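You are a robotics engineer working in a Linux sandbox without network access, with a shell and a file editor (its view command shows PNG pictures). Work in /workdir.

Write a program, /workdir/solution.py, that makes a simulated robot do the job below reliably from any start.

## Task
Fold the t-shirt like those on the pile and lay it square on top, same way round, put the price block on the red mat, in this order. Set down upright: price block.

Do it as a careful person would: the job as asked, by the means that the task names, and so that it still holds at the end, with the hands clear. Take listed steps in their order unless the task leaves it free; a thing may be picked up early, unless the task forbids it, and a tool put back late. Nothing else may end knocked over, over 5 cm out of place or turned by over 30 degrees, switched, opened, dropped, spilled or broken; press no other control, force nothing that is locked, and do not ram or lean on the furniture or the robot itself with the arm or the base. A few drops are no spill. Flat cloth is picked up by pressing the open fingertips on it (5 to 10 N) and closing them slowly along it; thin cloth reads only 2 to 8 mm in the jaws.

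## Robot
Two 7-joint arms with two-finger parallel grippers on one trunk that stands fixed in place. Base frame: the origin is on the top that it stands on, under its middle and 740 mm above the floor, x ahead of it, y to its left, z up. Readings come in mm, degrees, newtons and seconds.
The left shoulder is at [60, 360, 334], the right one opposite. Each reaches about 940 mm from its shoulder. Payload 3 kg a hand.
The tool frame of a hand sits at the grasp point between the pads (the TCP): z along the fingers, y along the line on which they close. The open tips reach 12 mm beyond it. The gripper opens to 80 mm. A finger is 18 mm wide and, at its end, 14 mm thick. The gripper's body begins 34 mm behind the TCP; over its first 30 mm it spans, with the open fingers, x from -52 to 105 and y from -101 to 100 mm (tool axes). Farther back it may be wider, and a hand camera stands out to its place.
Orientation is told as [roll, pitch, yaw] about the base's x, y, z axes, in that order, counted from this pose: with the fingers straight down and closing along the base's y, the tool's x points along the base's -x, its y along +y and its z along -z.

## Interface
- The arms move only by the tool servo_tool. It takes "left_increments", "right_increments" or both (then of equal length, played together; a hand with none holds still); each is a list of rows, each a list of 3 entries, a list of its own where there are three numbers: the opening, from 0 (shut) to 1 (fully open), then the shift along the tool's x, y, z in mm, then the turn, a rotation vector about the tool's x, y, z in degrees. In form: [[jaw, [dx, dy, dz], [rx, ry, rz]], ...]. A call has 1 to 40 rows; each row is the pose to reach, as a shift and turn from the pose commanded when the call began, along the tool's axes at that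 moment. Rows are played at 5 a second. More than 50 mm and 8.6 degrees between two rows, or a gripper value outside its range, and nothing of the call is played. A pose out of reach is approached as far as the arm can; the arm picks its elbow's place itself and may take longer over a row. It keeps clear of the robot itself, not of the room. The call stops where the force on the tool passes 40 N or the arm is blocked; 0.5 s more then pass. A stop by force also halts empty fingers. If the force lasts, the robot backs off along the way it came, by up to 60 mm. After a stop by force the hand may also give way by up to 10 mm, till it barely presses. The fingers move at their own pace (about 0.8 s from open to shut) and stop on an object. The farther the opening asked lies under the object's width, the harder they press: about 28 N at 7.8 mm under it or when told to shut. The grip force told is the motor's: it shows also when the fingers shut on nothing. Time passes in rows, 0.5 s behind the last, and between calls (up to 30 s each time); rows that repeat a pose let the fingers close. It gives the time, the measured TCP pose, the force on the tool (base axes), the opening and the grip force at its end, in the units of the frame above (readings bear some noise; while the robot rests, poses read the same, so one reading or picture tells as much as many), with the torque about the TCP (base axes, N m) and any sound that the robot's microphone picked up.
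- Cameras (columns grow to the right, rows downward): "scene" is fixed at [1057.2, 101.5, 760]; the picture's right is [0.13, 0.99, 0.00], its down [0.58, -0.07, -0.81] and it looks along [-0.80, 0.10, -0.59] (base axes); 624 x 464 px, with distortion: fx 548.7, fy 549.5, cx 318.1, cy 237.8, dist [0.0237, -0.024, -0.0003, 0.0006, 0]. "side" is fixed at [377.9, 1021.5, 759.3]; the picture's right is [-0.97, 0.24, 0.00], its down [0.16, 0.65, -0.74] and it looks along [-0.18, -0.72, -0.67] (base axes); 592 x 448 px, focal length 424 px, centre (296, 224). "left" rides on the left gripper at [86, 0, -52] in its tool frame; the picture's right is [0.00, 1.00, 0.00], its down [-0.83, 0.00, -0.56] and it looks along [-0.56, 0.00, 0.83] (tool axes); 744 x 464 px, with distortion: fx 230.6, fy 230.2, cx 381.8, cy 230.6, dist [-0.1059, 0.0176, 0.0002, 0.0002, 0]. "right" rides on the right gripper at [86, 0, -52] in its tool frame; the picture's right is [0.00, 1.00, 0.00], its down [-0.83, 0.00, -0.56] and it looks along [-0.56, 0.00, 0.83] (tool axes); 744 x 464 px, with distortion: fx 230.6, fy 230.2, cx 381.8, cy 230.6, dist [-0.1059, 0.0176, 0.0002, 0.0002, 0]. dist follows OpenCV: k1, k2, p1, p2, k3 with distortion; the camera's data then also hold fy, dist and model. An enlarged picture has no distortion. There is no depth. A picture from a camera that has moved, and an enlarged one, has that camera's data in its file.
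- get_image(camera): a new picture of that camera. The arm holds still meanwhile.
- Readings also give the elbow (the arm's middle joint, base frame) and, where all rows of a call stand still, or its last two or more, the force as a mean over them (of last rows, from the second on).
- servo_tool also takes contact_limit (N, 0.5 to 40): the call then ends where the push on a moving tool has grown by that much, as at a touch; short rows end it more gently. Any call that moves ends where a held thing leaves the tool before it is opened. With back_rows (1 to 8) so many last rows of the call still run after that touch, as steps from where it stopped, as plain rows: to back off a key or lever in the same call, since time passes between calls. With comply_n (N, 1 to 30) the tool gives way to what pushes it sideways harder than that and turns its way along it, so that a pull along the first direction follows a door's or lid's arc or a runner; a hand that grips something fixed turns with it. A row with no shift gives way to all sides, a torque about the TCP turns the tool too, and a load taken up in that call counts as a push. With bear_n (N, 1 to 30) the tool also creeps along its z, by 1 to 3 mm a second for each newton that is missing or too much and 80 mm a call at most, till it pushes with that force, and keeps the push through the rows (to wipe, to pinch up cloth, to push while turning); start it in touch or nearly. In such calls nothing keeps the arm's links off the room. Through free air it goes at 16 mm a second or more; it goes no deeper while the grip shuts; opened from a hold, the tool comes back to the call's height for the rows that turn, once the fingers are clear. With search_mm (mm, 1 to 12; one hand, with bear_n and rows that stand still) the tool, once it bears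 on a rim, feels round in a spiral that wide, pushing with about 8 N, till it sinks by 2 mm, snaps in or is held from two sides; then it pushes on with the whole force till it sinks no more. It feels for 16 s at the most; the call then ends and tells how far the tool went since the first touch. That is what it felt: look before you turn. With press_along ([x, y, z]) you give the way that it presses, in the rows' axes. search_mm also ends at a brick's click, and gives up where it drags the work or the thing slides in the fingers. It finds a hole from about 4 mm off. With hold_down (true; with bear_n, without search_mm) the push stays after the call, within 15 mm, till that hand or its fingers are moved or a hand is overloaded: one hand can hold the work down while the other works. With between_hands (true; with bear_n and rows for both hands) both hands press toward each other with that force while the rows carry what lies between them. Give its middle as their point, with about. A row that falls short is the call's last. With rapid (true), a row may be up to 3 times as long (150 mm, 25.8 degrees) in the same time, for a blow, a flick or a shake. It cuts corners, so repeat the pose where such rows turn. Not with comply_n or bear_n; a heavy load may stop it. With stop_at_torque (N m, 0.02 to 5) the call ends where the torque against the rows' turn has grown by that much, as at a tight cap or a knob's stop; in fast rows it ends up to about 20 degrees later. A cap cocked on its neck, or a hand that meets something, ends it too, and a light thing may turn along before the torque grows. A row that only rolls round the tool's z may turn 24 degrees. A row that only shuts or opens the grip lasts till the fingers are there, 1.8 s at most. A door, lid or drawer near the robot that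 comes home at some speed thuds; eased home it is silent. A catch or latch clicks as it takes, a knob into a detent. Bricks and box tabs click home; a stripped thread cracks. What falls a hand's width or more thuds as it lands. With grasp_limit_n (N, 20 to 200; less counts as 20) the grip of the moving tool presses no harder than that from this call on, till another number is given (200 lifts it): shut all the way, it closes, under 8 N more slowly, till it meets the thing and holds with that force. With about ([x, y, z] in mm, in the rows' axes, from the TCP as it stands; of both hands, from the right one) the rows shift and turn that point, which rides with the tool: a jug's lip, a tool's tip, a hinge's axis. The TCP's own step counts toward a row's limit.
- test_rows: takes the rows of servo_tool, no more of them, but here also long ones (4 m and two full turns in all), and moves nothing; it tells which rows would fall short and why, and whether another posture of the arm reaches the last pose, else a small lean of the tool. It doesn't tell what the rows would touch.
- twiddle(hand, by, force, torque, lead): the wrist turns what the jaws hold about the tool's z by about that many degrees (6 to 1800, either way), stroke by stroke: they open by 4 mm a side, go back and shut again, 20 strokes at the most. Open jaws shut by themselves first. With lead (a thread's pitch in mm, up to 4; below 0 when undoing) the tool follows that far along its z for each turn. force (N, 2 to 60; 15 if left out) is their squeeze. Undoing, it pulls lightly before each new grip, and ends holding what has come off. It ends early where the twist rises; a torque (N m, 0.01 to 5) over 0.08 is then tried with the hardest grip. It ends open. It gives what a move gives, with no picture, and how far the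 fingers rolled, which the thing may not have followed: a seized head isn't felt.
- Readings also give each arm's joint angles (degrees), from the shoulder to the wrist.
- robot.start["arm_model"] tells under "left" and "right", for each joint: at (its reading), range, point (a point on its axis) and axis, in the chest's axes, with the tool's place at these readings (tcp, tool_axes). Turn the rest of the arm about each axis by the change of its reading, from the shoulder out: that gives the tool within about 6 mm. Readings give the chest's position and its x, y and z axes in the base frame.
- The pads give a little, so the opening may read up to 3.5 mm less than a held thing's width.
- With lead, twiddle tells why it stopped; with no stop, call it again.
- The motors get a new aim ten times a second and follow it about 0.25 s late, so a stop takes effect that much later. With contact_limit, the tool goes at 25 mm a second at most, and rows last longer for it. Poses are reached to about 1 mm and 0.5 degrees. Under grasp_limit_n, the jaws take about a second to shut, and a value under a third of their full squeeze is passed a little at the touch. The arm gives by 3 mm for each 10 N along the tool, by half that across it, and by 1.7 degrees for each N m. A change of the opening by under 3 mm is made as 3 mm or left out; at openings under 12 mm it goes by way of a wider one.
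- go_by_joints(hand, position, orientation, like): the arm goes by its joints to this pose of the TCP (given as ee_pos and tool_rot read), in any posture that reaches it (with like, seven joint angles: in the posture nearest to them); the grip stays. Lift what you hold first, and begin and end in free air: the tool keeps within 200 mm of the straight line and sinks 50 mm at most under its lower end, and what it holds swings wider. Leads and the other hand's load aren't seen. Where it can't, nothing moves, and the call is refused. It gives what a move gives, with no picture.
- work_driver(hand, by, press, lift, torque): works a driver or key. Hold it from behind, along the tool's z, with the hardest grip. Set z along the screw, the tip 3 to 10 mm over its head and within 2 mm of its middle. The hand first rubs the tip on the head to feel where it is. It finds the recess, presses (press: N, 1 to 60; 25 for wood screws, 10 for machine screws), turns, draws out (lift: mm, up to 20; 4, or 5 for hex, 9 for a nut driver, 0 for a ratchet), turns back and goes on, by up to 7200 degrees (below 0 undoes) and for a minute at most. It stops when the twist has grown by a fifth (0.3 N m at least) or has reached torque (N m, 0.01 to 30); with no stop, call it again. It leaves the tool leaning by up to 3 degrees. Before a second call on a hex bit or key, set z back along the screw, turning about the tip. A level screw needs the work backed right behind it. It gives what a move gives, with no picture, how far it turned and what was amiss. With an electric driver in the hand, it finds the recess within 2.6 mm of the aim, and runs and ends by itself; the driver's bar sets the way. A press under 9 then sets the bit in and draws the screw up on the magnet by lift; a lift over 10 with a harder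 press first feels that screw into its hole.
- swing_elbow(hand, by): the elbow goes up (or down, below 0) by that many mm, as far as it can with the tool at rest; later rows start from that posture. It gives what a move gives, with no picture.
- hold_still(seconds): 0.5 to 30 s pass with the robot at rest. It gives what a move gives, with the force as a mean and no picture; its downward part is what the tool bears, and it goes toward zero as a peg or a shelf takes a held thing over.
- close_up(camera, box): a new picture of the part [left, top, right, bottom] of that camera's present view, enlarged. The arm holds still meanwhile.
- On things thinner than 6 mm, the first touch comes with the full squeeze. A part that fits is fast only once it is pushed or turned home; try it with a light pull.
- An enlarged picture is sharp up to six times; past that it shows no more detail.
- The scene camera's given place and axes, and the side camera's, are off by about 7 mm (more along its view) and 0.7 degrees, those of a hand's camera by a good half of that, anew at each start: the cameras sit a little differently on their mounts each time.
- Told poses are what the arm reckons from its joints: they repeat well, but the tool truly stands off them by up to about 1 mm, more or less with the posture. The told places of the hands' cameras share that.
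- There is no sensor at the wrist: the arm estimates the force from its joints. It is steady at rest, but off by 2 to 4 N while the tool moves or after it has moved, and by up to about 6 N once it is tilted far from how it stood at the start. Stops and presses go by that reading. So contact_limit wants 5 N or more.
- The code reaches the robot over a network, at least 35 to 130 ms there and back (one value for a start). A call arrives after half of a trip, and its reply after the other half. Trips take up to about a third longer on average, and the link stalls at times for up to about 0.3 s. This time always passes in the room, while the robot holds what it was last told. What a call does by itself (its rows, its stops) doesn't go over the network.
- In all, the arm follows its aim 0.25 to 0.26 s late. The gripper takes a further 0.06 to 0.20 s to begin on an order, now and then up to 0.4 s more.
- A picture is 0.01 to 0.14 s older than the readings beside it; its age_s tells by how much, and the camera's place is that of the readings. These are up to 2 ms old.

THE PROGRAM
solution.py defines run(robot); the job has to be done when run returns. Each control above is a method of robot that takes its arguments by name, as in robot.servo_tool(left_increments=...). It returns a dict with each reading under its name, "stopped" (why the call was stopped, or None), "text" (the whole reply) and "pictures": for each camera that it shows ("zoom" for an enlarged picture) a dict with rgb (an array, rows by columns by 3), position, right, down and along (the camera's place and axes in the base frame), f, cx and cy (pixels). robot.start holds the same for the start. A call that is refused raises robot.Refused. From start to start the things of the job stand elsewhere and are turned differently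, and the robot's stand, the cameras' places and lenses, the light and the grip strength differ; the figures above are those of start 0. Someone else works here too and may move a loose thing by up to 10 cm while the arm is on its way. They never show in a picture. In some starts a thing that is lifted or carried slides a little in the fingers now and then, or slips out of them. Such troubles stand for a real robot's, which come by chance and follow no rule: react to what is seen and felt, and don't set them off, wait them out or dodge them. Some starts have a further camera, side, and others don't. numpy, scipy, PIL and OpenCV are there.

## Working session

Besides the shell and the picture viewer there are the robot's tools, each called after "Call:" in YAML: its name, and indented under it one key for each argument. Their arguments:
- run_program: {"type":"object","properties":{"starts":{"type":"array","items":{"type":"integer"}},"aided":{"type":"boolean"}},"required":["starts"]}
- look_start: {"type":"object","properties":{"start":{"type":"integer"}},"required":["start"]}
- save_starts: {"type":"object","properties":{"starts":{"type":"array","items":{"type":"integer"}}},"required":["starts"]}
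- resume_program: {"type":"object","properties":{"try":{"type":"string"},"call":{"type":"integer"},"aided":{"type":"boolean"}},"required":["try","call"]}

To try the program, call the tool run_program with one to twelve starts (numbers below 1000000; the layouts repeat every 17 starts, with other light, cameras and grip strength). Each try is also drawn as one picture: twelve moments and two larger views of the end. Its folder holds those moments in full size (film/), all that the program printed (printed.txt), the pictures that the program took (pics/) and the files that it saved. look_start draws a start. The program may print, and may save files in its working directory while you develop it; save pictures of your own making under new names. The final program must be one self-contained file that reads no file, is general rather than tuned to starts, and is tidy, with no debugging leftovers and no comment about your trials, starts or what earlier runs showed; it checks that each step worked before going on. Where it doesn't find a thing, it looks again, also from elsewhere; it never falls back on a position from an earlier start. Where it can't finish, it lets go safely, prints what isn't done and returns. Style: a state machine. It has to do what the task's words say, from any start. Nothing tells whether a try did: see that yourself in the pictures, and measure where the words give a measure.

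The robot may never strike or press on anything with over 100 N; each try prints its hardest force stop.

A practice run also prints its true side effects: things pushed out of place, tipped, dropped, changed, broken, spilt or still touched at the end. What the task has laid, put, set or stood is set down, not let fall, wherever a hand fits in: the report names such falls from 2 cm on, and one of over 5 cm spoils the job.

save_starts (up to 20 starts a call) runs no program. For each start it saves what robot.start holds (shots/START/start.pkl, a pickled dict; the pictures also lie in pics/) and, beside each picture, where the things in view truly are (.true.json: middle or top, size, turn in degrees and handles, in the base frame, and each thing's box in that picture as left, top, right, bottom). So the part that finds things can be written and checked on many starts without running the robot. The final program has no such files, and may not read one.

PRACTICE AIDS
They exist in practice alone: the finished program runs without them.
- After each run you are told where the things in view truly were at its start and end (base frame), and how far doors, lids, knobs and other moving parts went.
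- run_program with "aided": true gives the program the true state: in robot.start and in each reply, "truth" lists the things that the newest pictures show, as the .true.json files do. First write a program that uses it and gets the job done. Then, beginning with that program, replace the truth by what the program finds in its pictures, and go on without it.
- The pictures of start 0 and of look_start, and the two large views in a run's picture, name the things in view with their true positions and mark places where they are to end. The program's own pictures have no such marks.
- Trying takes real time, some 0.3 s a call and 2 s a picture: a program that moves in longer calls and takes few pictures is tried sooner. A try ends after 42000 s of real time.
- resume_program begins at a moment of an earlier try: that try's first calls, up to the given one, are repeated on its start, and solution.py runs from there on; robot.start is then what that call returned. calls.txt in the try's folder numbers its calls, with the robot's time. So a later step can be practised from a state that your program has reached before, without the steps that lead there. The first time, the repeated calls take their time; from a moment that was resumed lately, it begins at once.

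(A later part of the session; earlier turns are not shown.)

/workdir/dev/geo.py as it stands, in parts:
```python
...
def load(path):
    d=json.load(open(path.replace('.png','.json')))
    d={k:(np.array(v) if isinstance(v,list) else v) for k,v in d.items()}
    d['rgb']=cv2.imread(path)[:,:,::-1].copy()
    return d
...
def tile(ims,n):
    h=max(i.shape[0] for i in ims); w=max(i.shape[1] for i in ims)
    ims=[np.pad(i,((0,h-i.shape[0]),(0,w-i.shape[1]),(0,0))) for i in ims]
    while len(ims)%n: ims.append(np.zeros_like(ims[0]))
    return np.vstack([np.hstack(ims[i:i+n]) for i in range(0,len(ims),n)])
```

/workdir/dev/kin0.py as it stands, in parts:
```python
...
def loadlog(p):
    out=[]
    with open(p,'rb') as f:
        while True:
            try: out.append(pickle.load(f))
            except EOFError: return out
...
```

View /tmp/s.png

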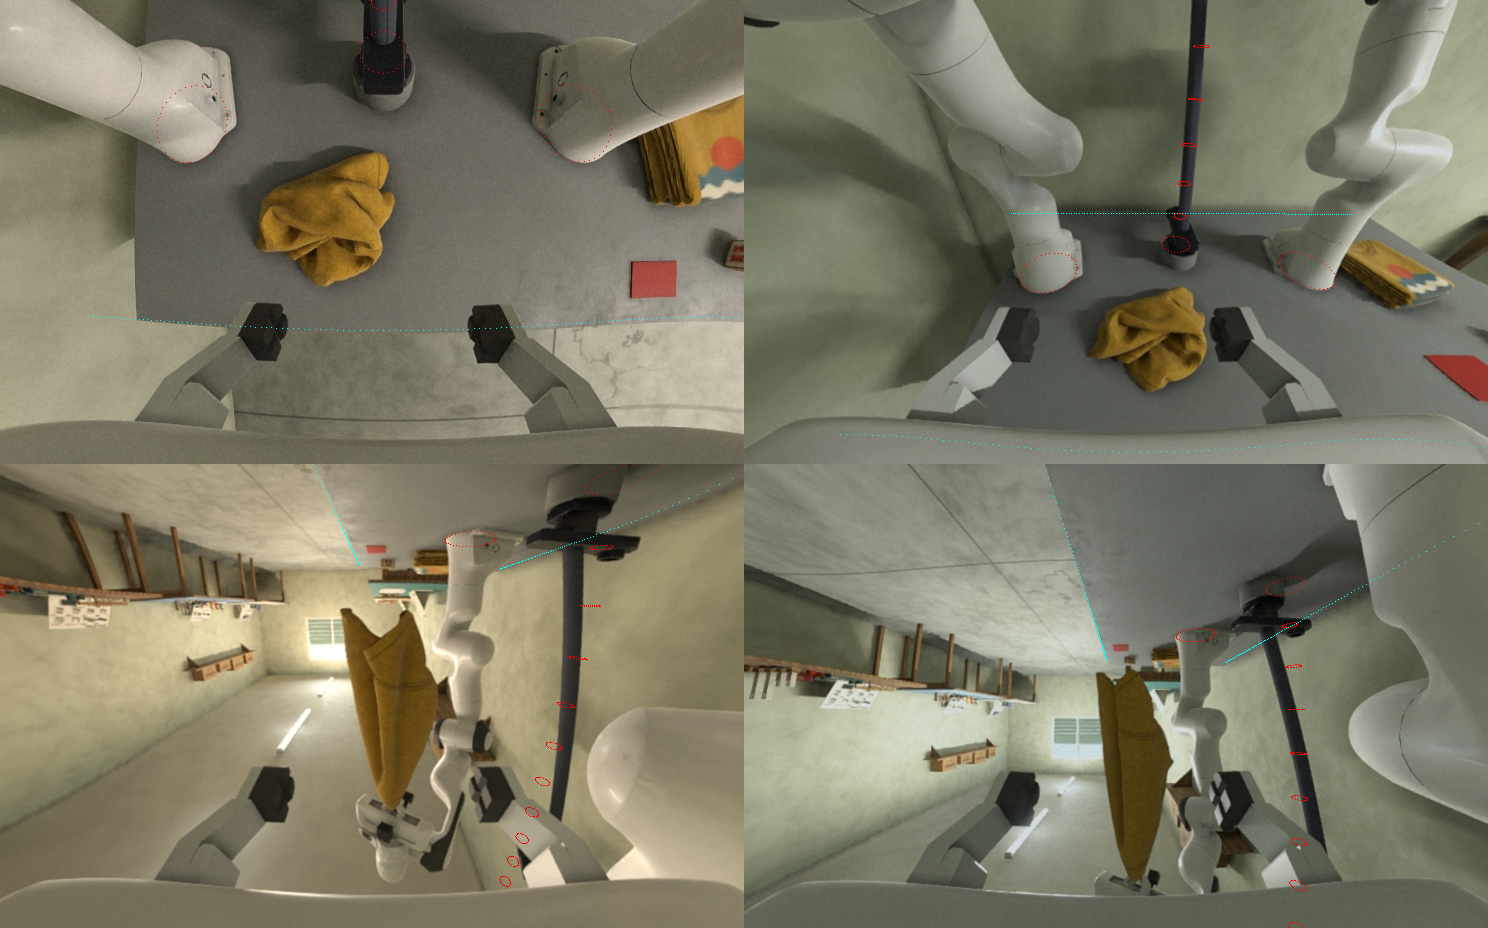

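```bash
mkdir -p /workdir/src && cd /workdir && cat > src/00_head.py <<'EOF'
"""Fold a crumpled t-shirt, lay it on the pile, then put the price block on the red mat.

Lengths are in mm and angles in degrees, in the robot's base frame, unless said otherwise.
"""
import itertools

import cv2
import numpy as np
from scipy import ndimage, optimize
from scipy.spatial.transform import Rotation

HANDS = ("left", "right")
SIDE = {"left": 1, "right": -1}
OTHER = {"left": "right", "right": "left"}
UP = np.array([0.0, 0.0, 1.0])
POINTING_DOWN = np.diag([-1.0, 1.0, -1.0])


class Setback(Exception):
    """A step did not work out; the state machine decides how to go on."""


def unit(v):
    v = np.asarray(v, float)
    return v / (np.linalg.norm(v) + 1e-12)


def heading(v):
    return float(np.degrees(np.arctan2(v[1], v[0])))


def direction(angle):
    return np.array([np.cos(np.radians(angle)), np.sin(np.radians(angle))])


def leftward(v):
    return np.array([-v[1], v[0]])


def wrap(angle, period=360.0):
    return (angle + period / 2) % period - period / 2


def at(xy, z):
    return np.array([xy[0], xy[1], z], float)


def turn(axis, angle):
    return Rotation.from_rotvec(unit(axis) * np.radians(angle)).as_matrix()


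def tool(yaw, pitch=0.0, roll=0.0):
    """Tool axes. The camera faces `yaw`; a positive pitch swings the fingers toward the camera."""
    return Rotation.from_euler("xyz", [roll, pitch, yaw], degrees=True).as_matrix() @ POINTING_DOWN


def tool_angles(axes):
    return Rotation.from_matrix(axes @ POINTING_DOWN).as_euler("xyz", degrees=True)


EOF
cat > src/10_arm.py <<'EOF'
# ---------------------------------------------------------------------------- arm model

class Arm:
    """Kinematics and a sphere model of one arm; all methods take a batch of postures."""

    def __init__(self, model, chest, chest_axes):
        frame = np.array(chest_axes, float).T
        self.zero = np.array(model["at"], float)
        self.low, self.high = np.array(model["range"], float).T
        self.points = np.array(model["point"]) @ frame.T + chest
        self.axes = np.array([unit(a) for a in model["axis"]]) @ frame.T
        self.tcp = frame @ model["tcp"] + chest
        self.tool_axes = Rotation.from_matrix(frame @ np.array(model["tool_axes"]).T).as_matrix()
        self.cross = np.array([np.cross(np.eye(3), a) for a in self.axes])
        self.base = self.points[0, :2]
        self._place_spheres()

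    def _place_spheres(self):
        p, a = self.points, self.axes
        upper = p[2] - p[1]
        fore = a[4] * ((p[4] - p[3]) @ a[4])

        def in_tool(x, y, z):
            return self.tcp + self.tool_axes @ [x, y, z]

        spheres = [(0, at(self.base, 60), 76), (0, at(self.base - [55, 0], 20), 88), (0, at(self.base, 140), 66),
                   (1, at(self.base, 220), 72), (1, p[1] + 55 * a[1], 68), (1, p[1] - 55 * a[1], 68),
                   (2, p[1] + 0.35 * upper, 68), (2, p[1] + 0.6 * upper, 60), (3, p[1] + 0.85 * upper, 62),
                   (3, p[3] + 48 * a[3], 60), (3, p[3] - 48 * a[3], 60),
                   (4, p[4] - 0.85 * fore, 62), (4, p[4] - 0.65 * fore, 58), (5, p[4] - 0.45 * fore, 66)]
        for s in (-1, 1):
            spheres += [(5, p[4] - 0.22 * fore + s * 45 * a[5], 48), (5, p[4] + s * 42 * a[5], 56)]
        spheres += [(6, in_tool(0, 0, -245), 50), (6, in_tool(0, 0, -190), 50), (7, in_tool(0, 0, -130), 62)]
        self.first_hand_sphere = len(spheres)
        spheres += [(7, in_tool(0, y, -66), 34) for y in (-72, -36, 0, 36, 72)]
        spheres += [(7, in_tool(-35, 0, -55), 22), (7, in_tool(50, 0, -62), 18), (7, in_tool(88, 0, -54), 20),
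                    (7, in_tool(0, 0, -18), 17)]
        self.link = np.array([s[0] for s in spheres])
        self.centres = np.array([s[1] for s in spheres])
        self.radii = np.array([s[2] for s in spheres], float)

    def _links(self, q):
        angle = np.radians(q - self.zero)[:, :, None, None]
        spin = np.eye(3) + np.sin(angle) * self.cross + (1 - np.cos(angle)) * (self.cross @ self.cross)
        shift = self.points - np.einsum("njab,jb->nja", spin, self.points)
        rot, pos = np.empty((len(q), 8, 3, 3)), np.zeros((len(q), 8, 3))
        rot[:, 0] = np.eye(3)
        for j in range(7):
            pos[:, j + 1] = pos[:, j] + np.einsum("nab,nb->na", rot[:, j], shift[:, j])
            rot[:, j + 1] = rot[:, j] @ spin[:, j]
        return rot, pos

    def pose(self, q):
        rot, pos = self._links(q)
        return rot[:, 7] @ self.tcp + pos[:, 7], rot[:, 7] @ self.tool_axes

    def spheres(self, q):
        rot, pos = self._links(q)
        return np.einsum("nsab,sb->nsa", rot[:, self.link], self.centres) + pos[:, self.link]

    def step(self, q, position, axes, limit=25.0):
        """One least-squares step toward a pose, as the servo takes it; also gives the miss before it."""
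        rot, pos = self._links(q)
        tcp = rot[:, 7] @ self.tcp + pos[:, 7]
        joint_axes = np.einsum("njab,jb->nja", rot[:, :7], self.axes)
        joint_points = np.einsum("njab,jb->nja", rot[:, :7], self.points) + pos[:, :7]
        jac = np.concatenate([np.cross(joint_axes, tcp[:, None] - joint_points) / 300, joint_axes], 2)
        twist = Rotation.from_matrix(axes @ (rot[:, 7] @ self.tool_axes).transpose(0, 2, 1)).as_rotvec()
        error = np.concatenate([(position - tcp) / 300, twist], 1)
        gram = jac.transpose(0, 2, 1) @ jac + 1e-4 * np.eye(6)
        dq = np.degrees(jac @ np.linalg.solve(gram, error[:, :, None]))[:, :, 0]
        dq *= np.minimum(1, limit / (np.abs(dq).max(1, keepdims=True) + 1e-9))
        return np.clip(q + dq, self.low, self.high), 300 * np.linalg.norm(error, axis=1)

    def seeds(self, position):
        """Postures from which to search for a pose: the elbow up, and swung to either side."""
        sign = np.sign(self.axes[0, 2])
        bearing = sign * heading(position[:2] - self.base)
        return np.array([[bearing + swing, -15, -swing, 135, 0, 55, -45] for swing in (0, -30, 30, -60, 60)], float)

    def solve(self, q, position, axes):
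        """Postures that reach the poses, found from the postures q, and by how much they miss."""
        q = np.clip(q, self.low, self.high)
        now = self.pose(q)[1]
        local = now.transpose(0, 2, 1) @ axes
        roll = np.degrees(np.arctan2(local[:, 1, 0] - local[:, 0, 1], local[:, 0, 0] + local[:, 1, 1]))
        middle = (self.low[6] + self.high[6]) / 2
        q[:, 6] = middle + wrap(q[:, 6] + roll * np.sign(self.axes[6] @ self.tool_axes[:, 2]) - middle)
        for _ in range(14):
            q, miss = self.step(q, position, axes)
        return q, miss

    def follow(self, q, positions, axes):
        """Postures along paths of poses (batch by row), and the worst miss on each."""
        postures = []
        for k in range(positions.shape[1]):
            q, _ = self.step(q, positions[:, k], axes[:, k])
            q, _ = self.step(q, positions[:, k], axes[:, k])
            postures.append(q)
        postures = np.stack(postures, 1)
        reached = self.pose(postures.reshape(-1, 7))[0].reshape(positions.shape)
        return postures, np.linalg.norm(reached - positions, axis=2).max(1)


class Room:
    """Clearances of the arms from themselves, the trunk, the walls, the table and the things on it."""

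    TRUNK = np.array([[0, 0, 15, 46], [25, 0, 80, 32], [-20, 0, 80, 36], [-75, 0, 80, 36]]
                     + [[-0.22 * z, 0, z, 22] for z in range(120, 1000, 40)], float)

    def __init__(self, arms):
        self.arms = arms
        self.back_wall = -190.0
        self.side_walls = [-560.0, 900.0]
        self.things = np.zeros((0, 4))

    def clearance(self, hand, q):
        """Least free distance of each posture; near a joint's limit, a degree counts as 3 mm."""
        arm = self.arms[hand]
        centres, radii = arm.spheres(q), arm.radii
        moving, wrist = arm.link >= 2, arm.link >= 5
        c, r = centres[:, moving], radii[moving]
        fixed = np.vstack([self.TRUNK, self.things])
        gaps = [(np.linalg.norm(c[:, :, None] - fixed[:, :3], axis=3) - r[:, None] - fixed[:, 3]).min((1, 2)),
                (c[:, :, 0] - r).min(1) - self.back_wall,
                (c[:, :, 1] - r).min(1) - self.side_walls[0],
                self.side_walls[1] - (c[:, :, 1] + r).max(1),
                3 * (centres[:, :-1, 2] - radii[:-1])[:, moving[:-1]].min(1),
                3 * np.minimum(q - arm.low, arm.high - q).min(1)]
        foot = arm.link <= 1
        own = np.linalg.norm(centres[:, wrist, None] - centres[:, None, foot], axis=3)
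        gaps.append((own - radii[wrist, None] - radii[foot]).min((1, 2)))
        return np.min(gaps, 0)

    def between(self, q):
        """Least free distance between the two arms, for postures that are taken together."""
        left, right = self.arms["left"], self.arms["right"]
        a, b = left.spheres(q["left"]), right.spheres(q["right"])
        square = (a ** 2).sum(2)[:, :, None] + (b ** 2).sum(2)[:, None] - 2 * a @ b.transpose(0, 2, 1)
        return (np.sqrt(np.maximum(square, 0)) - left.radii[:, None] - right.radii).min((1, 2))


EOF
cd dev; cat > t1.py <<'EOF'
import pickle,time
exec(open('../src/00_head.py').read()+open('../src/10_arm.py').read())
st=pickle.load(open('../shots/0/start.pkl','rb'))
arms={h:Arm(st['arm_model'][h],np.array(st['chest position']),st['chest axes']) for h in HANDS}
room=Room(arms)
np.set_printoptions(precision=0,suppress=True,linewidth=200)
def best(h,p,R):
    a=arms[h]; p=np.array(p,float); q,m=a.solve(a.seeds(p),p,R); c=np.where(m<2,room.clearance(h,q),-99); return c.max(),q[c.argmax()]
if __name__=='__main__':
    from kin0 import loadlog
    for n,kw,r in loadlog('../runs/006_start0/log.pkl')[10:30]:
        q=np.array([r['left_joint angles']]); print(arms['left'].pose(q)[0],r['left_ee_pos'],room.clearance('left',q))
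    t=time.time()
    for tilt in (0,25,40):
        print('tilt',tilt,'rows x, cols y',list(range(-300,801,50)))
        for x in range(0,501,50):
            row=[]
            for y in range(-300,801,50):
                p=np.array([x,y,15.]); b=heading(p[:2]-arms['left'].base)
                row.append(max(best('left',p,tool(b+d,tilt*(1 if d==0 else -1)))[0] for d in (0,180)))
            print(x,' '.join('%4d'%v for v in row))
    print(time.time()-t)
EOF
python3 t1.py
```

```text
[[470. 388. 319.]] [470.1, 387.9, 319.5] [84.]
[[475. 344. 310.]] [475.2, 343.7, 309.8] [88.]
[[480. 300. 300.]] [479.9, 299.8, 299.4] [90.]
[[460. 225. 263.]] [459.9, 225.6, 262.9] [80.]
[[441. 149. 225.]] [440.1, 149.6, 224.3] [80.]
[[419.  74. 188.]] [419.4, 74.6, 188.1] [88.]
[[400.   1. 150.]] [399.8, 0.1, 149.7] [107.]
[[337.   1. 149.]] [337.6, 0.4, 149.7] [83.]
[[275.   0. 150.]] [274.9, 0.3, 149.5] [64.]
[[213.  -0. 151.]] [213.1, 0.5, 150.5] [49.]
[[149.   0. 150.]] [149.8, -0.2, 150.4] [40.]
[[150.  49. 150.]] [149.9, 49.7, 150.0] [17.]
[[150. 100. 150.]] [150.3, 100.1, 149.7] [-54.]
[[212. 113. 150.]] [212.6, 112.8, 150.1] [-18.]
[[276. 125. 151.]] [275.7, 125.5, 150.4] [19.]
[[337. 138. 150.]] [336.9, 137.2, 150.2] [35.]
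[[400. 149. 151.]] [400.0, 149.7, 150.9] [55.]
[[400. 150. 150.]] [400.0, 149.8, 150.0] [54.]
[[400. 150. 151.]] [400.0, 149.7, 150.7] [54.]
[[400. 150. 151.]] [400.1, 149.8, 150.5] [54.]
tilt 0 rows x, cols y [-300, -250, -200, -150, -100, -50, 0, 50, 100, 150, 200, 250, 300, 350, 400, 450, 500, 550, 600, 650, 700, 750, 800]
0   84   82   47   12    4  -30  -57  -35    3  -99   16  -99  -99  -99  -99  -99    9  -99  -99   20   42   74   38
50  125  107   72   45   16  -22  -67  -24    1  -99   16  -99  -99  -99  -99  -99  -99  -99  -99   10   41   71   38
100  141  133  103   81   40   -8  -57  -25    2  -99   16  -99  -99  -99  -99  -99   13  -99  -99   11   41   72   37
150  141  141  124  105   60   19   -8   -2    5  -99  -99    9  -99  -99  -99  -99   16  -99    0   36   45   77   37
200  138  141  141  133   94   63   45   41   17  -99  -99  -99   18  -99   12   16  -99  -99    6   42   53   85   37
250  132  141  141  141  127  104   81   50   42    7  -99  -99  -99  -99  -99  -99  -99    4   38   43   70   84   37
300  138  141  141  141  139  116   94   72   45   42    9    2  -99  -99  -99    0    6   38   40   60   86   78   31
350  129  141  141  141  141  129  110   90   70   47   41   40   20   10   11   36   42   43   60   82  102   73   26
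400  116  140  141  141  141  141  126  109   92   76   60   47   42   41   41   45   53   70   86  102  115   68   21
450   99  127  141  141  141  141  141  128  113  100   89   80   73   71   72   77   85   95  107  121  111   65   18
500   66  110  133  141  141  141  141  141  134  122  113  105  100   98   99  103  109  118  129  141  109   62   15
tilt 25 rows x, cols y [-300, -250, -200, -150, -100, -50, 0, 50, 100, 150, 200, 250, 300, 350, 400, 450, 500, 550, 600, 650, 700, 750, 800]
0   81   81   81   43   20  -11  -53  -63  -42  -15  -99  -99  -99  -99  -99  -99  -99   11   35   61   48   -2  -52
50   84   84   84   46   20   -5  -43  -44  -20   17  -99  -99  -99  -99  -99  -99  -99    6   32   58   46   -3  -53
100   84   84   84   66   33   19  -29  -50   -3   19  -99  -99  -99  -99  -99  -99  -99    8   33   59   47   -2  -53
150   84   84   84   84   72   44   10   -2   17   26    3  -99  -99  -99  -99  -99  -99   17   39   65   49    0  -51
200   84   84   84   84   84   84   63   55   60   38   19    1  -99  -99  -99  -99   10   30   51   75   54    2  -48
250   84   84   84   84   84   84   84   84   75   54   36   22   11    6    8   17   30   46   67   84   59    6  -44
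300   66   84   84   84   84   84   84   84   84   74   57   43   35   32   33   39   51   67   84   84   65   11  -40
350  -99   84   84   84   84   84   84   84   84   84   80   69   61   58   59   65   75   84   84   84   71   17  -36
400  -99   74   84   84   84   84   84   84   84   84   84   84   84   84   84   84   84   84   84   84   76   21  -31
450  -99  -99   84   84   84   84   84   84   84   84   84   84   84   84   84   84   84   84   84   84   81   26  -27
500  -99  -99  -99   84   84   84   84   84   84   84   84   84   84   84   84   84   84   84   84   84   84   31  -23
tilt 40 rows x, cols y [-300, -250, -200, -150, -100, -50, 0, 50, 100, 150, 200, 250, 300, 350, 400, 450, 500, 550, 600, 650, 700, 750, 800]
0  -99   37   37   37   22  -11  -44  -51  -63  -68  -18    5  -99  -99  -99  -99   19   37   37   37   -5  -55 -105
50  -99   37   37   37   27   -6  -26  -52  -49  -16   22   -2  -99  -99  -99  -99   13   37   37   37   -7  -57 -107
100  -99   37   37   37   37   28  -13  -48  -15   24   25    2  -99  -99  -99  -99   15   37   37   37   -6  -56 -106
150  -99   37   37   37   37   37   23    4   14   37   34   13  -99  -99  -99    6   26   37   37   37   -2  -53 -104
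200  -99   37   37   37   37   37   37   37   37   37   37   31   19   13   15   26   37   37   37   37    4  -48 -100
250  -99   37   37   37   37   37   37   37   37   37   37   37   37   37   37   37   37   37   37   37   12  -41  -94
300  -99  -99   37   37   37   37   37   37   37   37   37   37   37   37   37   37   37   37   37   37   21  -34  -88
350  -99  -99   37   37   37   37   37   37   37   37   37   37   37   37   37   37   37   37   37   37   30  -26  -81
400  -99  -99  -99   37   37   37   37   37   37   37   37   37   37   37   37   37   37   37   37   37   37  -18  -74
450  -99  -99  -99   37   37   37   37   37   37   37   37   37   37   37   37   37   37   37   37   37   37  -11  -67
500  -99  -99  -99  -99   37   37   37   37   37   37   37   37   37   37   37   37   37   37   37   37   37   -4  -61
4.91922926902771
```

```bash
cd /workdir && cat > src/20_body.py <<'EOF'
# ---------------------------------------------------------------------------- motion

class Way:
    """A waypoint of one hand. What is left out stays as it was; `step` is the travel per row."""

    def __init__(self, position=None, axes=None, jaw=None, step=45.0, rows=1):
        self.position = None if position is None else np.array(position, float)
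        self.axes, self.jaw, self.step, self.rows = axes, jaw, step, rows


def filled(ways, position, axes, jaw):
    """The waypoints with nothing left out."""
    full = []
    for way in ways:
        position = position if way.position is None else way.position
        axes = axes if way.axes is None else way.axes
        jaw = jaw if way.jaw is None else way.jaw
        full.append(Way(position, axes, jaw, way.step, way.rows))
    return full


def rows_needed(a, b, step=None, spin=7.5):
    angle = np.degrees(Rotation.from_matrix(a.axes.T @ b.axes).magnitude())
    return int(np.ceil(max(np.linalg.norm(b.position - a.position) / (step or b.step), angle / spin, 1)))


def sampled(ways, counts):
    """Positions, axes and openings of the rows that lead through the waypoints, from the first on."""
    positions, axes, jaws = [], [], []
    for a, b, count in zip(ways, ways[1:], counts):
        share = np.arange(1, count + 1)[:, None] / count
        twist = Rotation.from_matrix(a.axes.T @ b.axes).as_rotvec()
        positions.append(a.position + share * (b.position - a.position))
        axes.append(a.axes @ Rotation.from_rotvec(share * twist).as_matrix())
        jaws += [b.jaw] * count
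    return np.concatenate(positions), np.concatenate(axes), jaws


class Plan:
    """For each hand that takes part: the option chosen, its waypoints and the posture to begin in."""

    def __init__(self, option, ways, posture, clearance):
        self.option, self.ways, self.posture, self.clearance = option, ways, posture, clearance


class Body:
    """The robot's two arms: readings, planned moves and pictures."""

    AMPLE = 35.0

    def __init__(self, robot):
        self.robot = robot
        self.reading = dict(robot.start)
        chest = np.array(self.reading["chest position"], float)
        self.arms = {h: Arm(robot.start["arm_model"][h], chest, self.reading["chest axes"]) for h in HANDS}
        self.room = Room(self.arms)
        self.jaw = {h: 1.0 if self.gap(h) > 20 else 0.0 for h in HANDS}
        self.aim = {h: None for h in HANDS}

    def position(self, hand):
        return np.array(self.reading[hand + "_ee_pos"], float)

    def axes(self, hand):
        roll, pitch, yaw = self.reading[hand + "_tool_rot"]
        return tool(yaw, pitch, roll)

    def posture(self, hand):
        return np.array(self.reading[hand + "_joint angles"], float)

    def gap(self, hand):
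        return self.reading[hand + "_finger_gap"]

    def force(self, hand):
        return np.array(self.reading[hand + "_contact_force"], float)

    def here(self, hand):
        """The pose last commanded; after a stop, the measured one."""
        position, axes = self.aim[hand] or (self.position(hand), self.axes(hand))
        return Way(position, axes, self.jaw[hand])

    def call(self, control, **arguments):
        reply = getattr(self.robot, control)(**arguments)
        self.reading.update(reply)
        return reply

    def picture(self, camera):
        return Picture(self.call("get_image", camera=camera)["pictures"][camera])

    def wait(self, seconds):
        self.call("hold_still", seconds=seconds)

    def move(self, ways, **options):
        """Plays the hands' waypoints in step with each other; gives the reason if it was stopped."""
        length = max(len(w) for w in ways.values())
        full = {}
        for hand, given in ways.items():
            now = self.here(hand)
            full[hand] = [now] + filled(list(given) + [Way()] * (length - len(given)), now.position, now.axes, now.jaw)
        counts = [max(max(rows_needed(w[k], w[k + 1]), w[k + 1].rows) for w in full.values()) for k in range(length)]
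        paths = {hand: sampled(w, counts) for hand, w in full.items()}
        for first in range(0, sum(counts), 40):
            rows = {}
            for hand, (positions, axes, jaws) in paths.items():
                now, part = self.here(hand), slice(first, first + 40)
                shifts = (positions[part] - now.position) @ now.axes
                turns = Rotation.from_matrix(now.axes.T @ axes[part]).as_rotvec(degrees=True)
                rows[hand + "_increments"] = [[float(j), s.tolist(), t.tolist()]
                                              for j, s, t in zip(jaws[part], shifts, turns)]
                self.aim[hand], self.jaw[hand] = (positions[part][-1], axes[part][-1]), jaws[part][-1]
            stopped = self.call("servo_tool", **rows, **options)["stopped"]
            for hand in paths:
                if stopped or "bear_n" in options or np.linalg.norm(self.aim[hand][0] - self.position(hand)) > 8:
                    self.aim[hand] = None
            if stopped:
                return stopped
        return None

    def plan(self, options, costs=None, placed=(), others=None):
        """Picks, for each hand, the list of waypoints and the posture that keep clearest.

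        Hands in `placed` go on from where they are; the others begin at their first waypoint in any posture.
        A hand that takes no part stays where it is, or in the posture given in `others`.
        """
        full = {}
        for hand, lists in options.items():
            now = self.here(hand)
            full[hand] = [filled(([now] if hand in placed else ways[:1]) + list(ways), now.position, now.axes, now.jaw)
                          for ways in lists]
        everything = [ways for lists in full.values() for ways in lists]
        counts = [max(rows_needed(w[k], w[k + 1], 50.0, 15.0) for w in everything) for k in range(len(everything[0]) - 1)]
        ranked = {}
        for hand in HANDS:
            if hand in full:
                ranked[hand] = self._rank(hand, full[hand], counts, (costs or {}).get(hand), hand in placed)
            else:
                still = (others or {}).get(hand, self.posture(hand))
                ranked[hand] = [(0.0, self.AMPLE, None, np.tile(still, (sum(counts), 1)))]
        best = None
        for pair in itertools.product(*ranked.values()):
            cost = sum(entry[0] for entry in pair)
            if best is not None and min(entry[1] for entry in pair) - cost <= best[0]:
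                continue
            clear = min(self.room.between({h: e[3] for h, e in zip(HANDS, pair)}).min(), *(e[1] for e in pair))
            if best is None or clear - cost > best[0]:
                best = (clear - cost, clear, dict(zip(HANDS, pair)))
        chosen = {hand: best[2][hand] for hand in options}
        return Plan({h: e[2] for h, e in chosen.items()}, {h: options[h][e[2]] for h, e in chosen.items()},
                    {h: e[3][0] for h, e in chosen.items()}, best[1])

    def _rank(self, hand, lists, counts, costs, placed):
        arm = self.arms[hand]
        paths = [sampled(ways, counts) for ways in lists]
        seeds = self.posture(hand)[None] if placed else arm.seeds(lists[0][0].position)
        index = np.repeat(np.arange(len(lists)), len(seeds))
        positions, axes = np.array([p[0] for p in paths])[index], np.array([p[1] for p in paths])[index]
        q = np.tile(seeds, (len(lists), 1))
        if not placed:
            q, _ = arm.solve(q, positions[:, 0], axes[:, 0])
        postures, miss = arm.follow(q, positions, axes)
        clear = self.room.clearance(hand, postures.reshape(-1, 7)).reshape(len(index), -1).min(1)
        clear = np.minimum(clear, self.AMPLE) - np.where(miss > 3, 50 + miss, 0)
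        cost = 0.02 * np.abs(postures[:, 0] - self.posture(hand)).max(1)
        if costs is not None:
            cost = cost + np.array(costs, float)[index]
        return [(cost[i], clear[i], index[i], postures[i]) for i in np.argsort(cost - clear)[:24]]

    def _sweep(self, hand, a, b, floor):
        """Least clearance on the way by the joints between two postures."""
        q = np.linspace(a, b, 16)
        clear = np.minimum(self.room.clearance(hand, q),
                           self.room.between({hand: q, OTHER[hand]: self.posture(OTHER[hand])[None]}))
        clear = np.minimum(clear, 2 * (self.arms[hand].pose(q)[0][:, 2] - floor) + self.AMPLE)
        return clear[1:-1].min() - min(clear[0], clear[-1], self.AMPLE - 15)

    def _stopovers(self, hand, goal):
        """Postures that lead to the goal with the most room, the goal included."""
        arm, now = self.arms[hand], self.posture(hand)
        ends = arm.pose(np.array([now, goal]))[0]
        floor = min(ends[:, 2].min(), 130)
        best = (self._sweep(hand, now, goal, floor), [goal])
        lifted = [arm.solve(q[None].copy(), at(p + 60 * unit(at(p[:2] - arm.base, 0)), max(p[2] + 100, 280)),
                            arm.pose(q[None])[1])[0][0] for q, p in zip((now, goal), ends)]
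        for stops in ([lifted[0]], [lifted[1]], lifted, [self.rest_posture(hand)],
                      [lifted[0], self.rest_posture(hand), lifted[1]]):
            if best[0] > -8:
                break
            chain = [now] + stops + [goal]
            margin = min(self._sweep(hand, a, b, floor) for a, b in zip(chain, chain[1:]))
            if margin > best[0]:
                best = (margin, stops + [goal])
        return best

    def rest_posture(self, hand):
        """The arm straight ahead of its own base, the hand high and clear of the middle."""
        arm = self.arms[hand]
        position = at(arm.base + [400, 0], 360)
        return arm.solve(arm.seeds(position)[:1], position, tool(0))[0][0]

    def travel(self, hand, goal):
        """Takes an arm by its joints to a posture."""
        if np.abs(goal - self.posture(hand)).max() < 1.5:
            return
        for q in self._stopovers(hand, goal)[1]:
            position, axes = (value[0] for value in self.arms[hand].pose(q[None]))
            self.aim[hand] = None
            try:
                stopped = self.call("go_by_joints", hand=hand, position=position.tolist(),
                                    orientation=tool_angles(axes).tolist(), like=q.tolist())["stopped"]
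            except self.robot.Refused as refusal:
                print("REFUSED", refusal)
                stopped = self.move({hand: [Way(position, axes)]})
            if stopped:
                raise Setback("the %s arm was stopped: %s" % (hand, stopped))

    def rest(self, hand):
        self.travel(hand, self.rest_posture(hand))

    def begin(self, plan, placed=()):
        """Brings the arms to the postures that a plan begins in, the one with the freer way first."""
        hands = [h for h in plan.posture if h not in placed]
        if len(hands) == 2:
            def room_left(hand):
                pair = {hand: plan.posture[hand][None], OTHER[hand]: self.posture(OTHER[hand])[None]}
                return min(self.room.between(pair)[0], 60) + min(self._stopovers(hand, plan.posture[hand])[0], 0)
            hands.sort(key=room_left, reverse=True)
            if room_left(hands[0]) < 10:
                self.rest(hands[1])
        for hand in hands:
            self.travel(hand, plan.posture[hand])


EOF
cat > src/30_picture.py <<'EOF'
# ---------------------------------------------------------------------------- pictures

class Picture:
    """A picture with its camera's geometry."""

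    def __init__(self, data):
        self.rgb = np.asarray(data["rgb"])
        self.position = np.array(data["position"], float)
        self.frame = np.array([data["right"], data["down"], data["along"]], float)
        self.focal = np.array([data["f"], data.get("fy", data["f"])])
        self.centre = np.array([data["cx"], data["cy"]])
        self.dist = np.array(data.get("dist", np.zeros(5)), float)

    def project(self, points):
        """Pixels of points; those behind the camera or far off its axis land outside the picture."""
        local = (np.asarray(points, float) - self.position) @ self.frame.T
        depth = np.maximum(local[..., 2], 1e-3)
        x, y = local[..., 0] / depth, local[..., 1] / depth
        r2 = x * x + y * y
        k1, k2, p1, p2, k3 = self.dist
        scale = 1 + r2 * (k1 + r2 * (k2 + r2 * k3))
        bent = np.stack([x * scale + 2 * p1 * x * y + p2 * (r2 + 2 * x * x),
                         y * scale + p1 * (r2 + 2 * y * y) + 2 * p2 * x * y], -1)
        widest = 1.5 * ((self.centre / self.focal) ** 2).sum()
        return np.where((r2 < widest)[..., None], bent * self.focal + self.centre, -1e4)

    def rays(self, pixels):
        matrix = np.array([[self.focal[0], 0, self.centre[0]], [0, self.focal[1], self.centre[1]], [0, 0, 1]])
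        flat = cv2.undistortPointsIter(np.array(pixels, float).reshape(-1, 1, 2), matrix, self.dist, None, None,
                                       (cv2.TERM_CRITERIA_COUNT, 30, 0))[:, 0]
        rays = np.column_stack([flat, np.ones(len(flat))]) @ self.frame
        return rays / np.linalg.norm(rays, axis=1, keepdims=True)


EOF
cat > dev/devtools.py <<'EOF'
import time, pickle
class Logged:
    def __init__(self, robot):
        self._r = robot; self.start = robot.start; self.Refused = robot.Refused; self.n=0; self.t=robot.start["clock"]; self.quiet=False
    def __getattr__(self, name):
        def call(**kw):
            t=time.time()
            r = getattr(self._r, name)(**kw)
            self.n+=1
            with open("log.pkl", "ab") as f: pickle.dump((name, kw, {k: v for k, v in r.items() if k != "pictures"}), f)
            if "clock" in r and name not in ("get_image","close_up"):
                hs=[h for h in HANDS if h+"_increments" in kw or kw.get("hand")==h]
                print("  #%d %s t=%.1f (+%.1f, real %.0f)"%(self.n,name[:5],r["clock"],r["clock"]-self.t,time.time()-t), *["%s %s %s F%s gap %s/%s"%(h[0].upper(),np.round(r[h+"_ee_pos"]).astype(int).tolist(),np.round(r[h+"_tool_rot"]).astype(int).tolist(),np.round(r[h+"_contact_force"]).astype(int).tolist(),r[h+"_finger_gap"],r[h+"_grip_force"]) for h in hs], r["stopped"] or "", flush=True)
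            self.t=r.get("clock",self.t)
            return r
        return call
def tshirt(b):
    t=[t for t in b.reading["truth"] if t["name"]=="yellow t-shirt"][0]
    print("  truth",{k:t[k] for k in ("centre","own_corners","neck","lies_open","top_z")})
    return t
EOF
cat > dev/e5.py <<'EOF'
def close(b,hands,mode=0):
    j=b.jaw[hands[0]]
    seq={0:[j*0.5,0,0],1:[0,0,0],2:[j*0.75,j*0.5,j*0.3,0,0],3:[j*0.5,0,0]}[mode]
    b.move({h:[Way(jaw=s) for s in seq] for h in hands},**({"grasp_limit_n":60} if mode==3 else {}))
def topview(b,hand="left",xy=(260,0),z=380):
    b.rest(OTHER[hand])
    p=b.plan({hand:[[Way(at(np.array(xy)+[42,0],z),tool(0,34),1.0)]]}); b.begin(p)
    if b.jaw[hand]<1: b.move({hand:[Way(jaw=1.0)]})
    b.picture(hand); b.call("close_up",camera=hand,box=[190,80,570,370]); return tshirt(b)
def spin_to(b,holder,tip,want):
    p=b.position(holder); d=wrap(want-heading(tip-p))
    arm=b.arms[holder]; q=b.posture(holder)[6]; s=np.sign(arm.axes[6]@UP)
    opts=[x for x in (d,d-360,d+360) if arm.low[6]+8<q+s*x<arm.high[6]-8] or [np.clip(q+s*d,arm.low[6]+8,arm.high[6]-8)*s-q*s]
    d=min(opts,key=abs); print("spin",d)
    R=b.axes(holder); n=int(abs(d)//20)+1
    b.move({holder:[Way(axes=turn(UP,d*(i+1)/n)@R) for i in range(n)]+[Way(rows=4)]})
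def air(b,holder,idx,mode,inward=8,up=22):
    g=OTHER[holder]; s=SIDE[holder]
    b.picture(holder); b.picture("scene"); t=tshirt(b); tip=np.array(t["own_corners"][idx])
    spin_to(b,holder,tip,-90*s)
    p=b.plan({g:[[Way([330,-260*s,260],tool(90*s,-75),1.0)]]}); print("look",p.clearance); b.begin(p)
    b.picture(g); b.picture("scene"); t=tshirt(b); tip=np.array(t["own_corners"][idx])
    a=heading(b.position(holder)-tip); print("radial",a)
    a=90*s+np.clip(wrap(a-90*s),-30,30)
    goal=tip+at(direction(a)*inward,up)
    R=tool(a,-80)
    b.move({g:[Way(goal-90*R[:,2],R,0.8),Way(goal,step=25)]}); b.picture(g)
    close(b,[g],mode); b.picture(g)
    return g,a
def run(robot):
    robot=Logged(robot); b=Body(robot)
    key=int(round(tshirt(b)["centre"][0]*1000+tshirt(b)["centre"][1]))
    var={232913:0,241034:1,175968:2,247948:3,213025:4,257955:5,253948:6,237987:7}.get(key,0); print("variant",var)
    mode=var%4
    b.rest("right"); b.rest("left")
    t=tshirt(b); c=np.array(t["own_corners"][3])[:2]; out=unit(c-np.array(t["centre"])[:2]); c=c+8*out
    hang=np.array([330,90,690.])
    opts=[[Way(at(c,100),tool(heading(out)+d),0.5),Way(at(c,15)),Way(at(c,200)),Way(hang)] for d in (0,180,45,-45,135,-135)]
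    p=b.plan({"left":opts},{"left":[0,0,10,10,10,10]}); print(p.clearance,p.option); b.begin(p)
    b.move({"left":[Way(at(c,30),jaw=0.5),Way(at(c,14.5),step=8)]})
    close(b,["left"],mode)
    b.move({"left":p.ways["left"][2:]+[Way(rows=3)]})
    if var<6:
        g,a=air(b,"left",1,mode)
        b.move({"left":[Way([330,150,520]),Way([330,150,470]),Way(jaw=1.0),Way([400,300,520])],"right":[Way([330,-90,400],tool(a,-30)),Way([330,-90,520],tool(a)),Way(),Way([330,-90,640])]})
        b.move({"right":[Way(rows=5)]})
        b.rest("left")
        g,a=air(b,"right",0,mode,inward=15,up=15)
        L=tool(-90); Rr=tool(90)
        b.move({"left":[Way([330,150,480],tool(a)),Way(rows=3)],"right":[Way([330,-130,480]),Way()]})
        b.picture("scene"); b.picture("side"); b.picture("left"); b.picture("right"); tshirt(b)
        w=145
    else:
        g,a=air(b,"left",2,mode,inward=0,up=10)
        b.move({"left":[Way([330,180,480]),Way(rows=3)],"right":[Way([330,-180,480],tool(a)),Way()]})
        b.picture("scene"); b.picture("side"); b.picture("left"); b.picture("right"); tshirt(b)
        w=180
    print([ (h,b.posture(h),b.room.clearance(h,b.posture(h)[None])) for h in HANDS])
    opts={h:[[Way([520,SIDE[h]*w,400]),Way([480,SIDE[h]*w,200]),Way([x,SIDE[h]*w,35],turn(leftward(unit(np.array([x,SIDE[h]*w])-b.arms[h].base)).tolist()+[0],tl)@b.axes(h),step=30)] for x in (130,) for tl in (0,15,30,40)] for h in HANDS}
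    p=b.plan(opts,placed=HANDS); print(p.clearance,p.option)
    b.move(p.ways); b.picture("scene"); tshirt(b)
    b.move({h:[Way(jaw=0.6),Way(),Way(b.here(h).position+[40,0,150])] for h in HANDS})
    b.rest("right"); topview(b)
    b.wait(2); b.wait(2)
EOF
cat > mk.sh <<'EOF'
#!/bin/sh
# usage: mk.sh dev/file.py  -> builds solution.py from the library and an experiment
cd /workdir; cat src/[0-8]*.py dev/devtools.py "$@" > solution.py; python3 -m py_compile solution.py; rm -rf __pycache__
EOF
chmod +x mk.sh; ./mk.sh dev/e5.py
cat > dev/fake.py <<'EOF'
"""Kinematic stand-in for the robot, to catch crashes and clearance trouble offline."""
import pickle, json, sys, os, numpy as np
class Refused(Exception): pass
class Fake:
    Refused=Refused
    def __init__(s,G,n,truth=None):
        s.G=G; s.start=pickle.load(open(f'/workdir/shots/{n}/start.pkl','rb'))
        s.start['truth']=json.load(open(f'/workdir/shots/{n}/pics/000_scene.true.json'))['things']
        s.arms={h:G['Arm'](s.start['arm_model'][h],np.array(s.start['chest position']),s.start['chest axes']) for h in G['HANDS']}
        s.room=G['Room'](s.arms); s.q={h:np.array(s.start[h+'_joint angles']) for h in s.arms}; s.jaw={h:1.0 for h in s.arms}; s.t=0; s.hook=truth
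    def read(s):
        r=dict(s.start); r['clock']=s.t; r['stopped']=None
        for h,a in s.arms.items():
            p,R=a.pose(s.q[h][None]); r[h+'_ee_pos']=p[0].tolist(); r[h+'_tool_rot']=s.G['tool_angles'](R[0]).tolist(); r[h+'_joint angles']=s.q[h].tolist(); r[h+'_finger_gap']=max(4,80*s.jaw[h])
        if s.hook: s.hook(s,r)
        return r
    def check(s,qs):
        n=max(len(v) for v in qs.values()); full={h:qs.get(h,np.tile(s.q[h],(n,1))) for h in s.arms}
        c={h:s.room.clearance(h,qs[h]).min() for h in qs}; c['between']=s.room.between(full).min()
        if min(c.values())<10: print('     !! clearance',{k:round(v) for k,v in c.items()})
        for h in qs: s.q[h]=qs[h][-1]
    def servo_tool(s,**kw):
        Rot=s.G['Rotation']; qs={}
        for h,a in s.arms.items():
            rows=kw.get(h+'_increments')
            if not rows: continue
            p,R=a.pose(s.q[h][None]); P=np.array([p[0]+R[0]@r[1] for r in rows]); A=np.array([R[0]@Rot.from_rotvec(r[2],degrees=True).as_matrix() for r in rows])
            q,m=a.follow(s.q[h][None],P[None],A[None]); qs[h]=q[0]; s.jaw[h]=rows[-1][0]; n=len(rows)
            if m[0]>4: print('     !! miss',h,m[0])
        s.check(qs); s.t+=0.2*n+0.5; return s.read()
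    def go_by_joints(s,hand,position,orientation,like):
        s.check({hand:np.linspace(s.q[hand],like,20)}); s.t+=3; return s.read()
    def get_image(s,camera): return s.read()
    def close_up(s,camera,box): r=s.read(); r['pictures']={'zoom':s.start['pictures'][camera]}; return r
    def hold_still(s,seconds): s.t+=seconds; return s.read()
if __name__=='__main__':
    G={}; exec(open('/workdir/solution.py').read(),G); os.chdir('/tmp')
    def hook(s,r):
        held=[h for h in s.arms if s.jaw[h]==0 and r[h+'_ee_pos'][2]>300]
        if held:
            p=np.array(r[held[0]+'_ee_pos']); sd=G['SIDE'][held[0]]
            t=dict(r['truth'][0]); t['own_corners']=[(p+[0,-70*sd,-d]).tolist() for d in (290,430,420,0)]; r['truth']=[t]
    G['run'](Fake(G,int(sys.argv[1]),hook))
EOF
time python3 dev/fake.py 0 | cut -c1-200
```

```text
  truth {'centre': [233.0, -87.0, 26.0], 'own_corners': [[215.0, -82.0, 1.0], [254.0, -136.0, 1.0], [279.0, -170.0, 5.0], [161.0, -20.0, 1.0]], 'neck': [244.0, -201.0, 1.0], 'lies_open': 0.24, 'top_z'
  truth {'centre': [233.0, -87.0, 26.0], 'own_corners': [[215.0, -82.0, 1.0], [254.0, -136.0, 1.0], [279.0, -170.0, 5.0], [161.0, -20.0, 1.0]], 'neck': [244.0, -201.0, 1.0], 'lies_open': 0.24, 'top_z'
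variant 0
  #1 go_by t=3.0 (+3.0, real 0) R [460, -360, 360] [0, 0, 0] F[0, 0, 0] gap 80.0/0.1 
  #2 go_by t=6.0 (+3.0, real 0) L [460, 360, 360] [0, 0, 0] F[0, 0, 0] gap 80.0/0.1 
  truth {'centre': [233.0, -87.0, 26.0], 'own_corners': [[215.0, -82.0, 1.0], [254.0, -136.0, 1.0], [279.0, -170.0, 5.0], [161.0, -20.0, 1.0]], 'neck': [244.0, -201.0, 1.0], 'lies_open': 0.24, 'top_z'
35.0 {'left': np.int64(0)}
  #3 go_by t=9.0 (+3.0, real 0) L [155, -15, 100] [0, 0, 137] F[0, 0, 0] gap 80.0/0.1 
  #4 servo t=10.3 (+1.3, real 0) L [155, -15, 15] [0, 0, 137] F[0, 0, 0] gap 40.0/0.1 
  #5 servo t=11.4 (+1.1, real 0) L [155, -15, 15] [0, 0, 137] F[0, 0, 0] gap 4/0.1 
  #6 servo t=15.9 (+4.5, real 0) L [330, 90, 690] [0, 0, 137] F[0, 0, 0] gap 4/0.1 
  truth {'centre': [233.0, -87.0, 26.0], 'own_corners': [[329.99998626423155, 20.000053452304, 400.00001089512887], [329.99998626423155, 20.000053452304, 260.00001089512887], [329.99998626423155, 20.0
spin 0.0
  #9 servo t=17.4 (+1.5, real 0) L [330, 90, 690] [0, 0, 137] F[0, 0, 0] gap 4/0.1 
look 13.354572930044242
  #10 go_by t=20.4 (+3.0, real 0) R [330, -260, 260] [0, -75, 90] F[0, 0, 0] gap 80.0/0.1 
  truth {'centre': [233.0, -87.0, 26.0], 'own_corners': [[329.99998626423155, 20.00005345230396, 400.0000108951292], [329.99998626423155, 20.00005345230396, 260.0000108951292], [329.99998626423155, 20
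radial 90.0
     !! clearance {'right': 6, 'between': 248}
  #13 servo t=22.7 (+2.3, real 0) R [330, 28, 282] [0, -80, 90] F[0, 0, 0] gap 64.0/0.1 
  #15 servo t=23.8 (+1.1, real 0) R [330, 28, 282] [0, -80, 90] F[0, 0, 0] gap 4/0.1 
     !! clearance {'left': 61, 'right': -4, 'between': 109}
  #17 servo t=27.7 (+3.9, real 0) L [400, 300, 520] [0, 0, 137] F[0, 0, 0] gap 80.0/0.1 R [330, -90, 640] [0, 0, 90] F[0, 0, 0] gap 4/0.1 
  #18 servo t=29.2 (+1.5, real 0) R [330, -90, 640] [0, 0, 90] F[0, 0, 0] gap 4/0.1 
  #19 go_by t=32.2 (+3.0, real 0) L [460, 360, 360] [0, 0, 0] F[0, 0, 0] gap 80.0/0.1 
  truth {'centre': [233.0, -87.0, 26.0], 'own_corners': [[329.997774489491, -20.003853073287644, 349.99923749517507], [329.997774489491, -20.003853073287644, 209.99923749517507], [329.997774489491, -2
spin 0.0
  #22 servo t=33.7 (+1.5, real 0) R [330, -90, 640] [0, 0, 90] F[0, 0, 0] gap 4/0.1 
look 15.157578828854383
  #23 go_by t=36.7 (+3.0, real 0) L [330, 260, 260] [0, -75, -90] F[0, 0, 0] gap 80.0/0.1 
  truth {'centre': [233.0, -87.0, 26.0], 'own_corners': [[329.9977744894909, -20.003853073287758, 349.9992374951753], [329.9977744894909, -20.003853073287758, 209.9992374951753], [329.9977744894909, -
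radial -90.0
     !! clearance {'left': 7, 'between': 217}
  #26 servo t=39.2 (+2.5, real 0) L [330, -35, 365] [0, -80, -90] F[0, 0, 0] gap 64.0/0.1 
  #28 servo t=40.3 (+1.1, real 0) L [330, -35, 365] [0, -80, -90] F[0, 0, 0] gap 4/0.1 
     !! clearance {'left': -8, 'right': 7, 'between': 139}
  #30 servo t=43.6 (+3.3, real 0) L [330, 150, 480] [0, 0, -90] F[0, 0, 0] gap 4/0.1 R [330, -130, 480] [0, 0, 90] F[0, 0, 0] gap 4/0.1 
  truth {'centre': [233.0, -87.0, 26.0], 'own_corners': [[330.00009214325735, 80.0023454019132, 190.0000894198622], [330.00009214325735, 80.0023454019132, 50.000089419862206], [330.00009214325735, 80.
[('left', array([ -1.95777922, -45.43924524,  26.68879142, 132.12399024,
        18.65742244,  90.08703722, -72.49185749]), array([-3.18018675])), ('right', array([  2.70073177, -42.31955398,  26.07549354, 130.73745738,
        17.21048596,  88.60080231, -67.85515518]), array([7.23890788]))]
-42.947728395251445 {'left': np.int64(2), 'right': np.int64(2)}
     !! clearance {'left': 18, 'right': 27, 'between': -43}
  #35 servo t=48.7 (+5.1, real 0) L [130, 145, 35] [-10, 28, -93] F[0, 0, 0] gap 4/0.1 R [130, -145, 35] [10, 28, 93] F[0, 0, 0] gap 4/0.1 
  truth {'centre': [233.0, -87.0, 26.0], 'own_corners': [[215.0, -82.0, 1.0], [254.0, -136.0, 1.0], [279.0, -170.0, 5.0], [161.0, -20.0, 1.0]], 'neck': [244.0, -201.0, 1.0], 'lies_open': 0.24, 'top_z'
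     !! miss left 13.639413361968856
     !! clearance {'left': 6, 'right': -1, 'between': -43}
  #37 servo t=50.4 (+1.7, real 0) L [170, 145, 185] [-10, 28, -93] F[0, 0, 0] gap 48.0/0.1 R [170, -145, 185] [10, 28, 93] F[0, 0, 0] gap 48.0/0.1 
     !! clearance {'right': -1, 'between': -43}
  #38 go_by t=53.4 (+3.0, real 0) R [460, -360, 360] [0, 0, 0] F[0, 0, 0] gap 48.0/0.1 
     !! clearance {'left': 6, 'between': 180}
  #39 go_by t=56.4 (+3.0, real 0) L [302, 0, 380] [0, 34, 0] F[0, 0, 0] gap 48.0/0.1 
  #40 servo t=57.1 (+0.7, real 0) L [302, 0, 380] [0, 34, 0] F[0, 0, 0] gap 80.0/0.1 
  truth {'centre': [233.0, -87.0, 26.0], 'own_corners': [[215.0, -82.0, 1.0], [254.0, -136.0, 1.0], [279.0, -170.0, 5.0], [161.0, -20.0, 1.0]], 'neck': [244.0, -201.0, 1.0], 'lies_open': 0.24, 'top_z'
  #43 hold_ t=59.1 (+2.0, real 0) 
  #44 hold_ t=61.1 (+2.0, real 0) 
real	0m0.922s
user	0m0.898s
sys	0m0.120s
```

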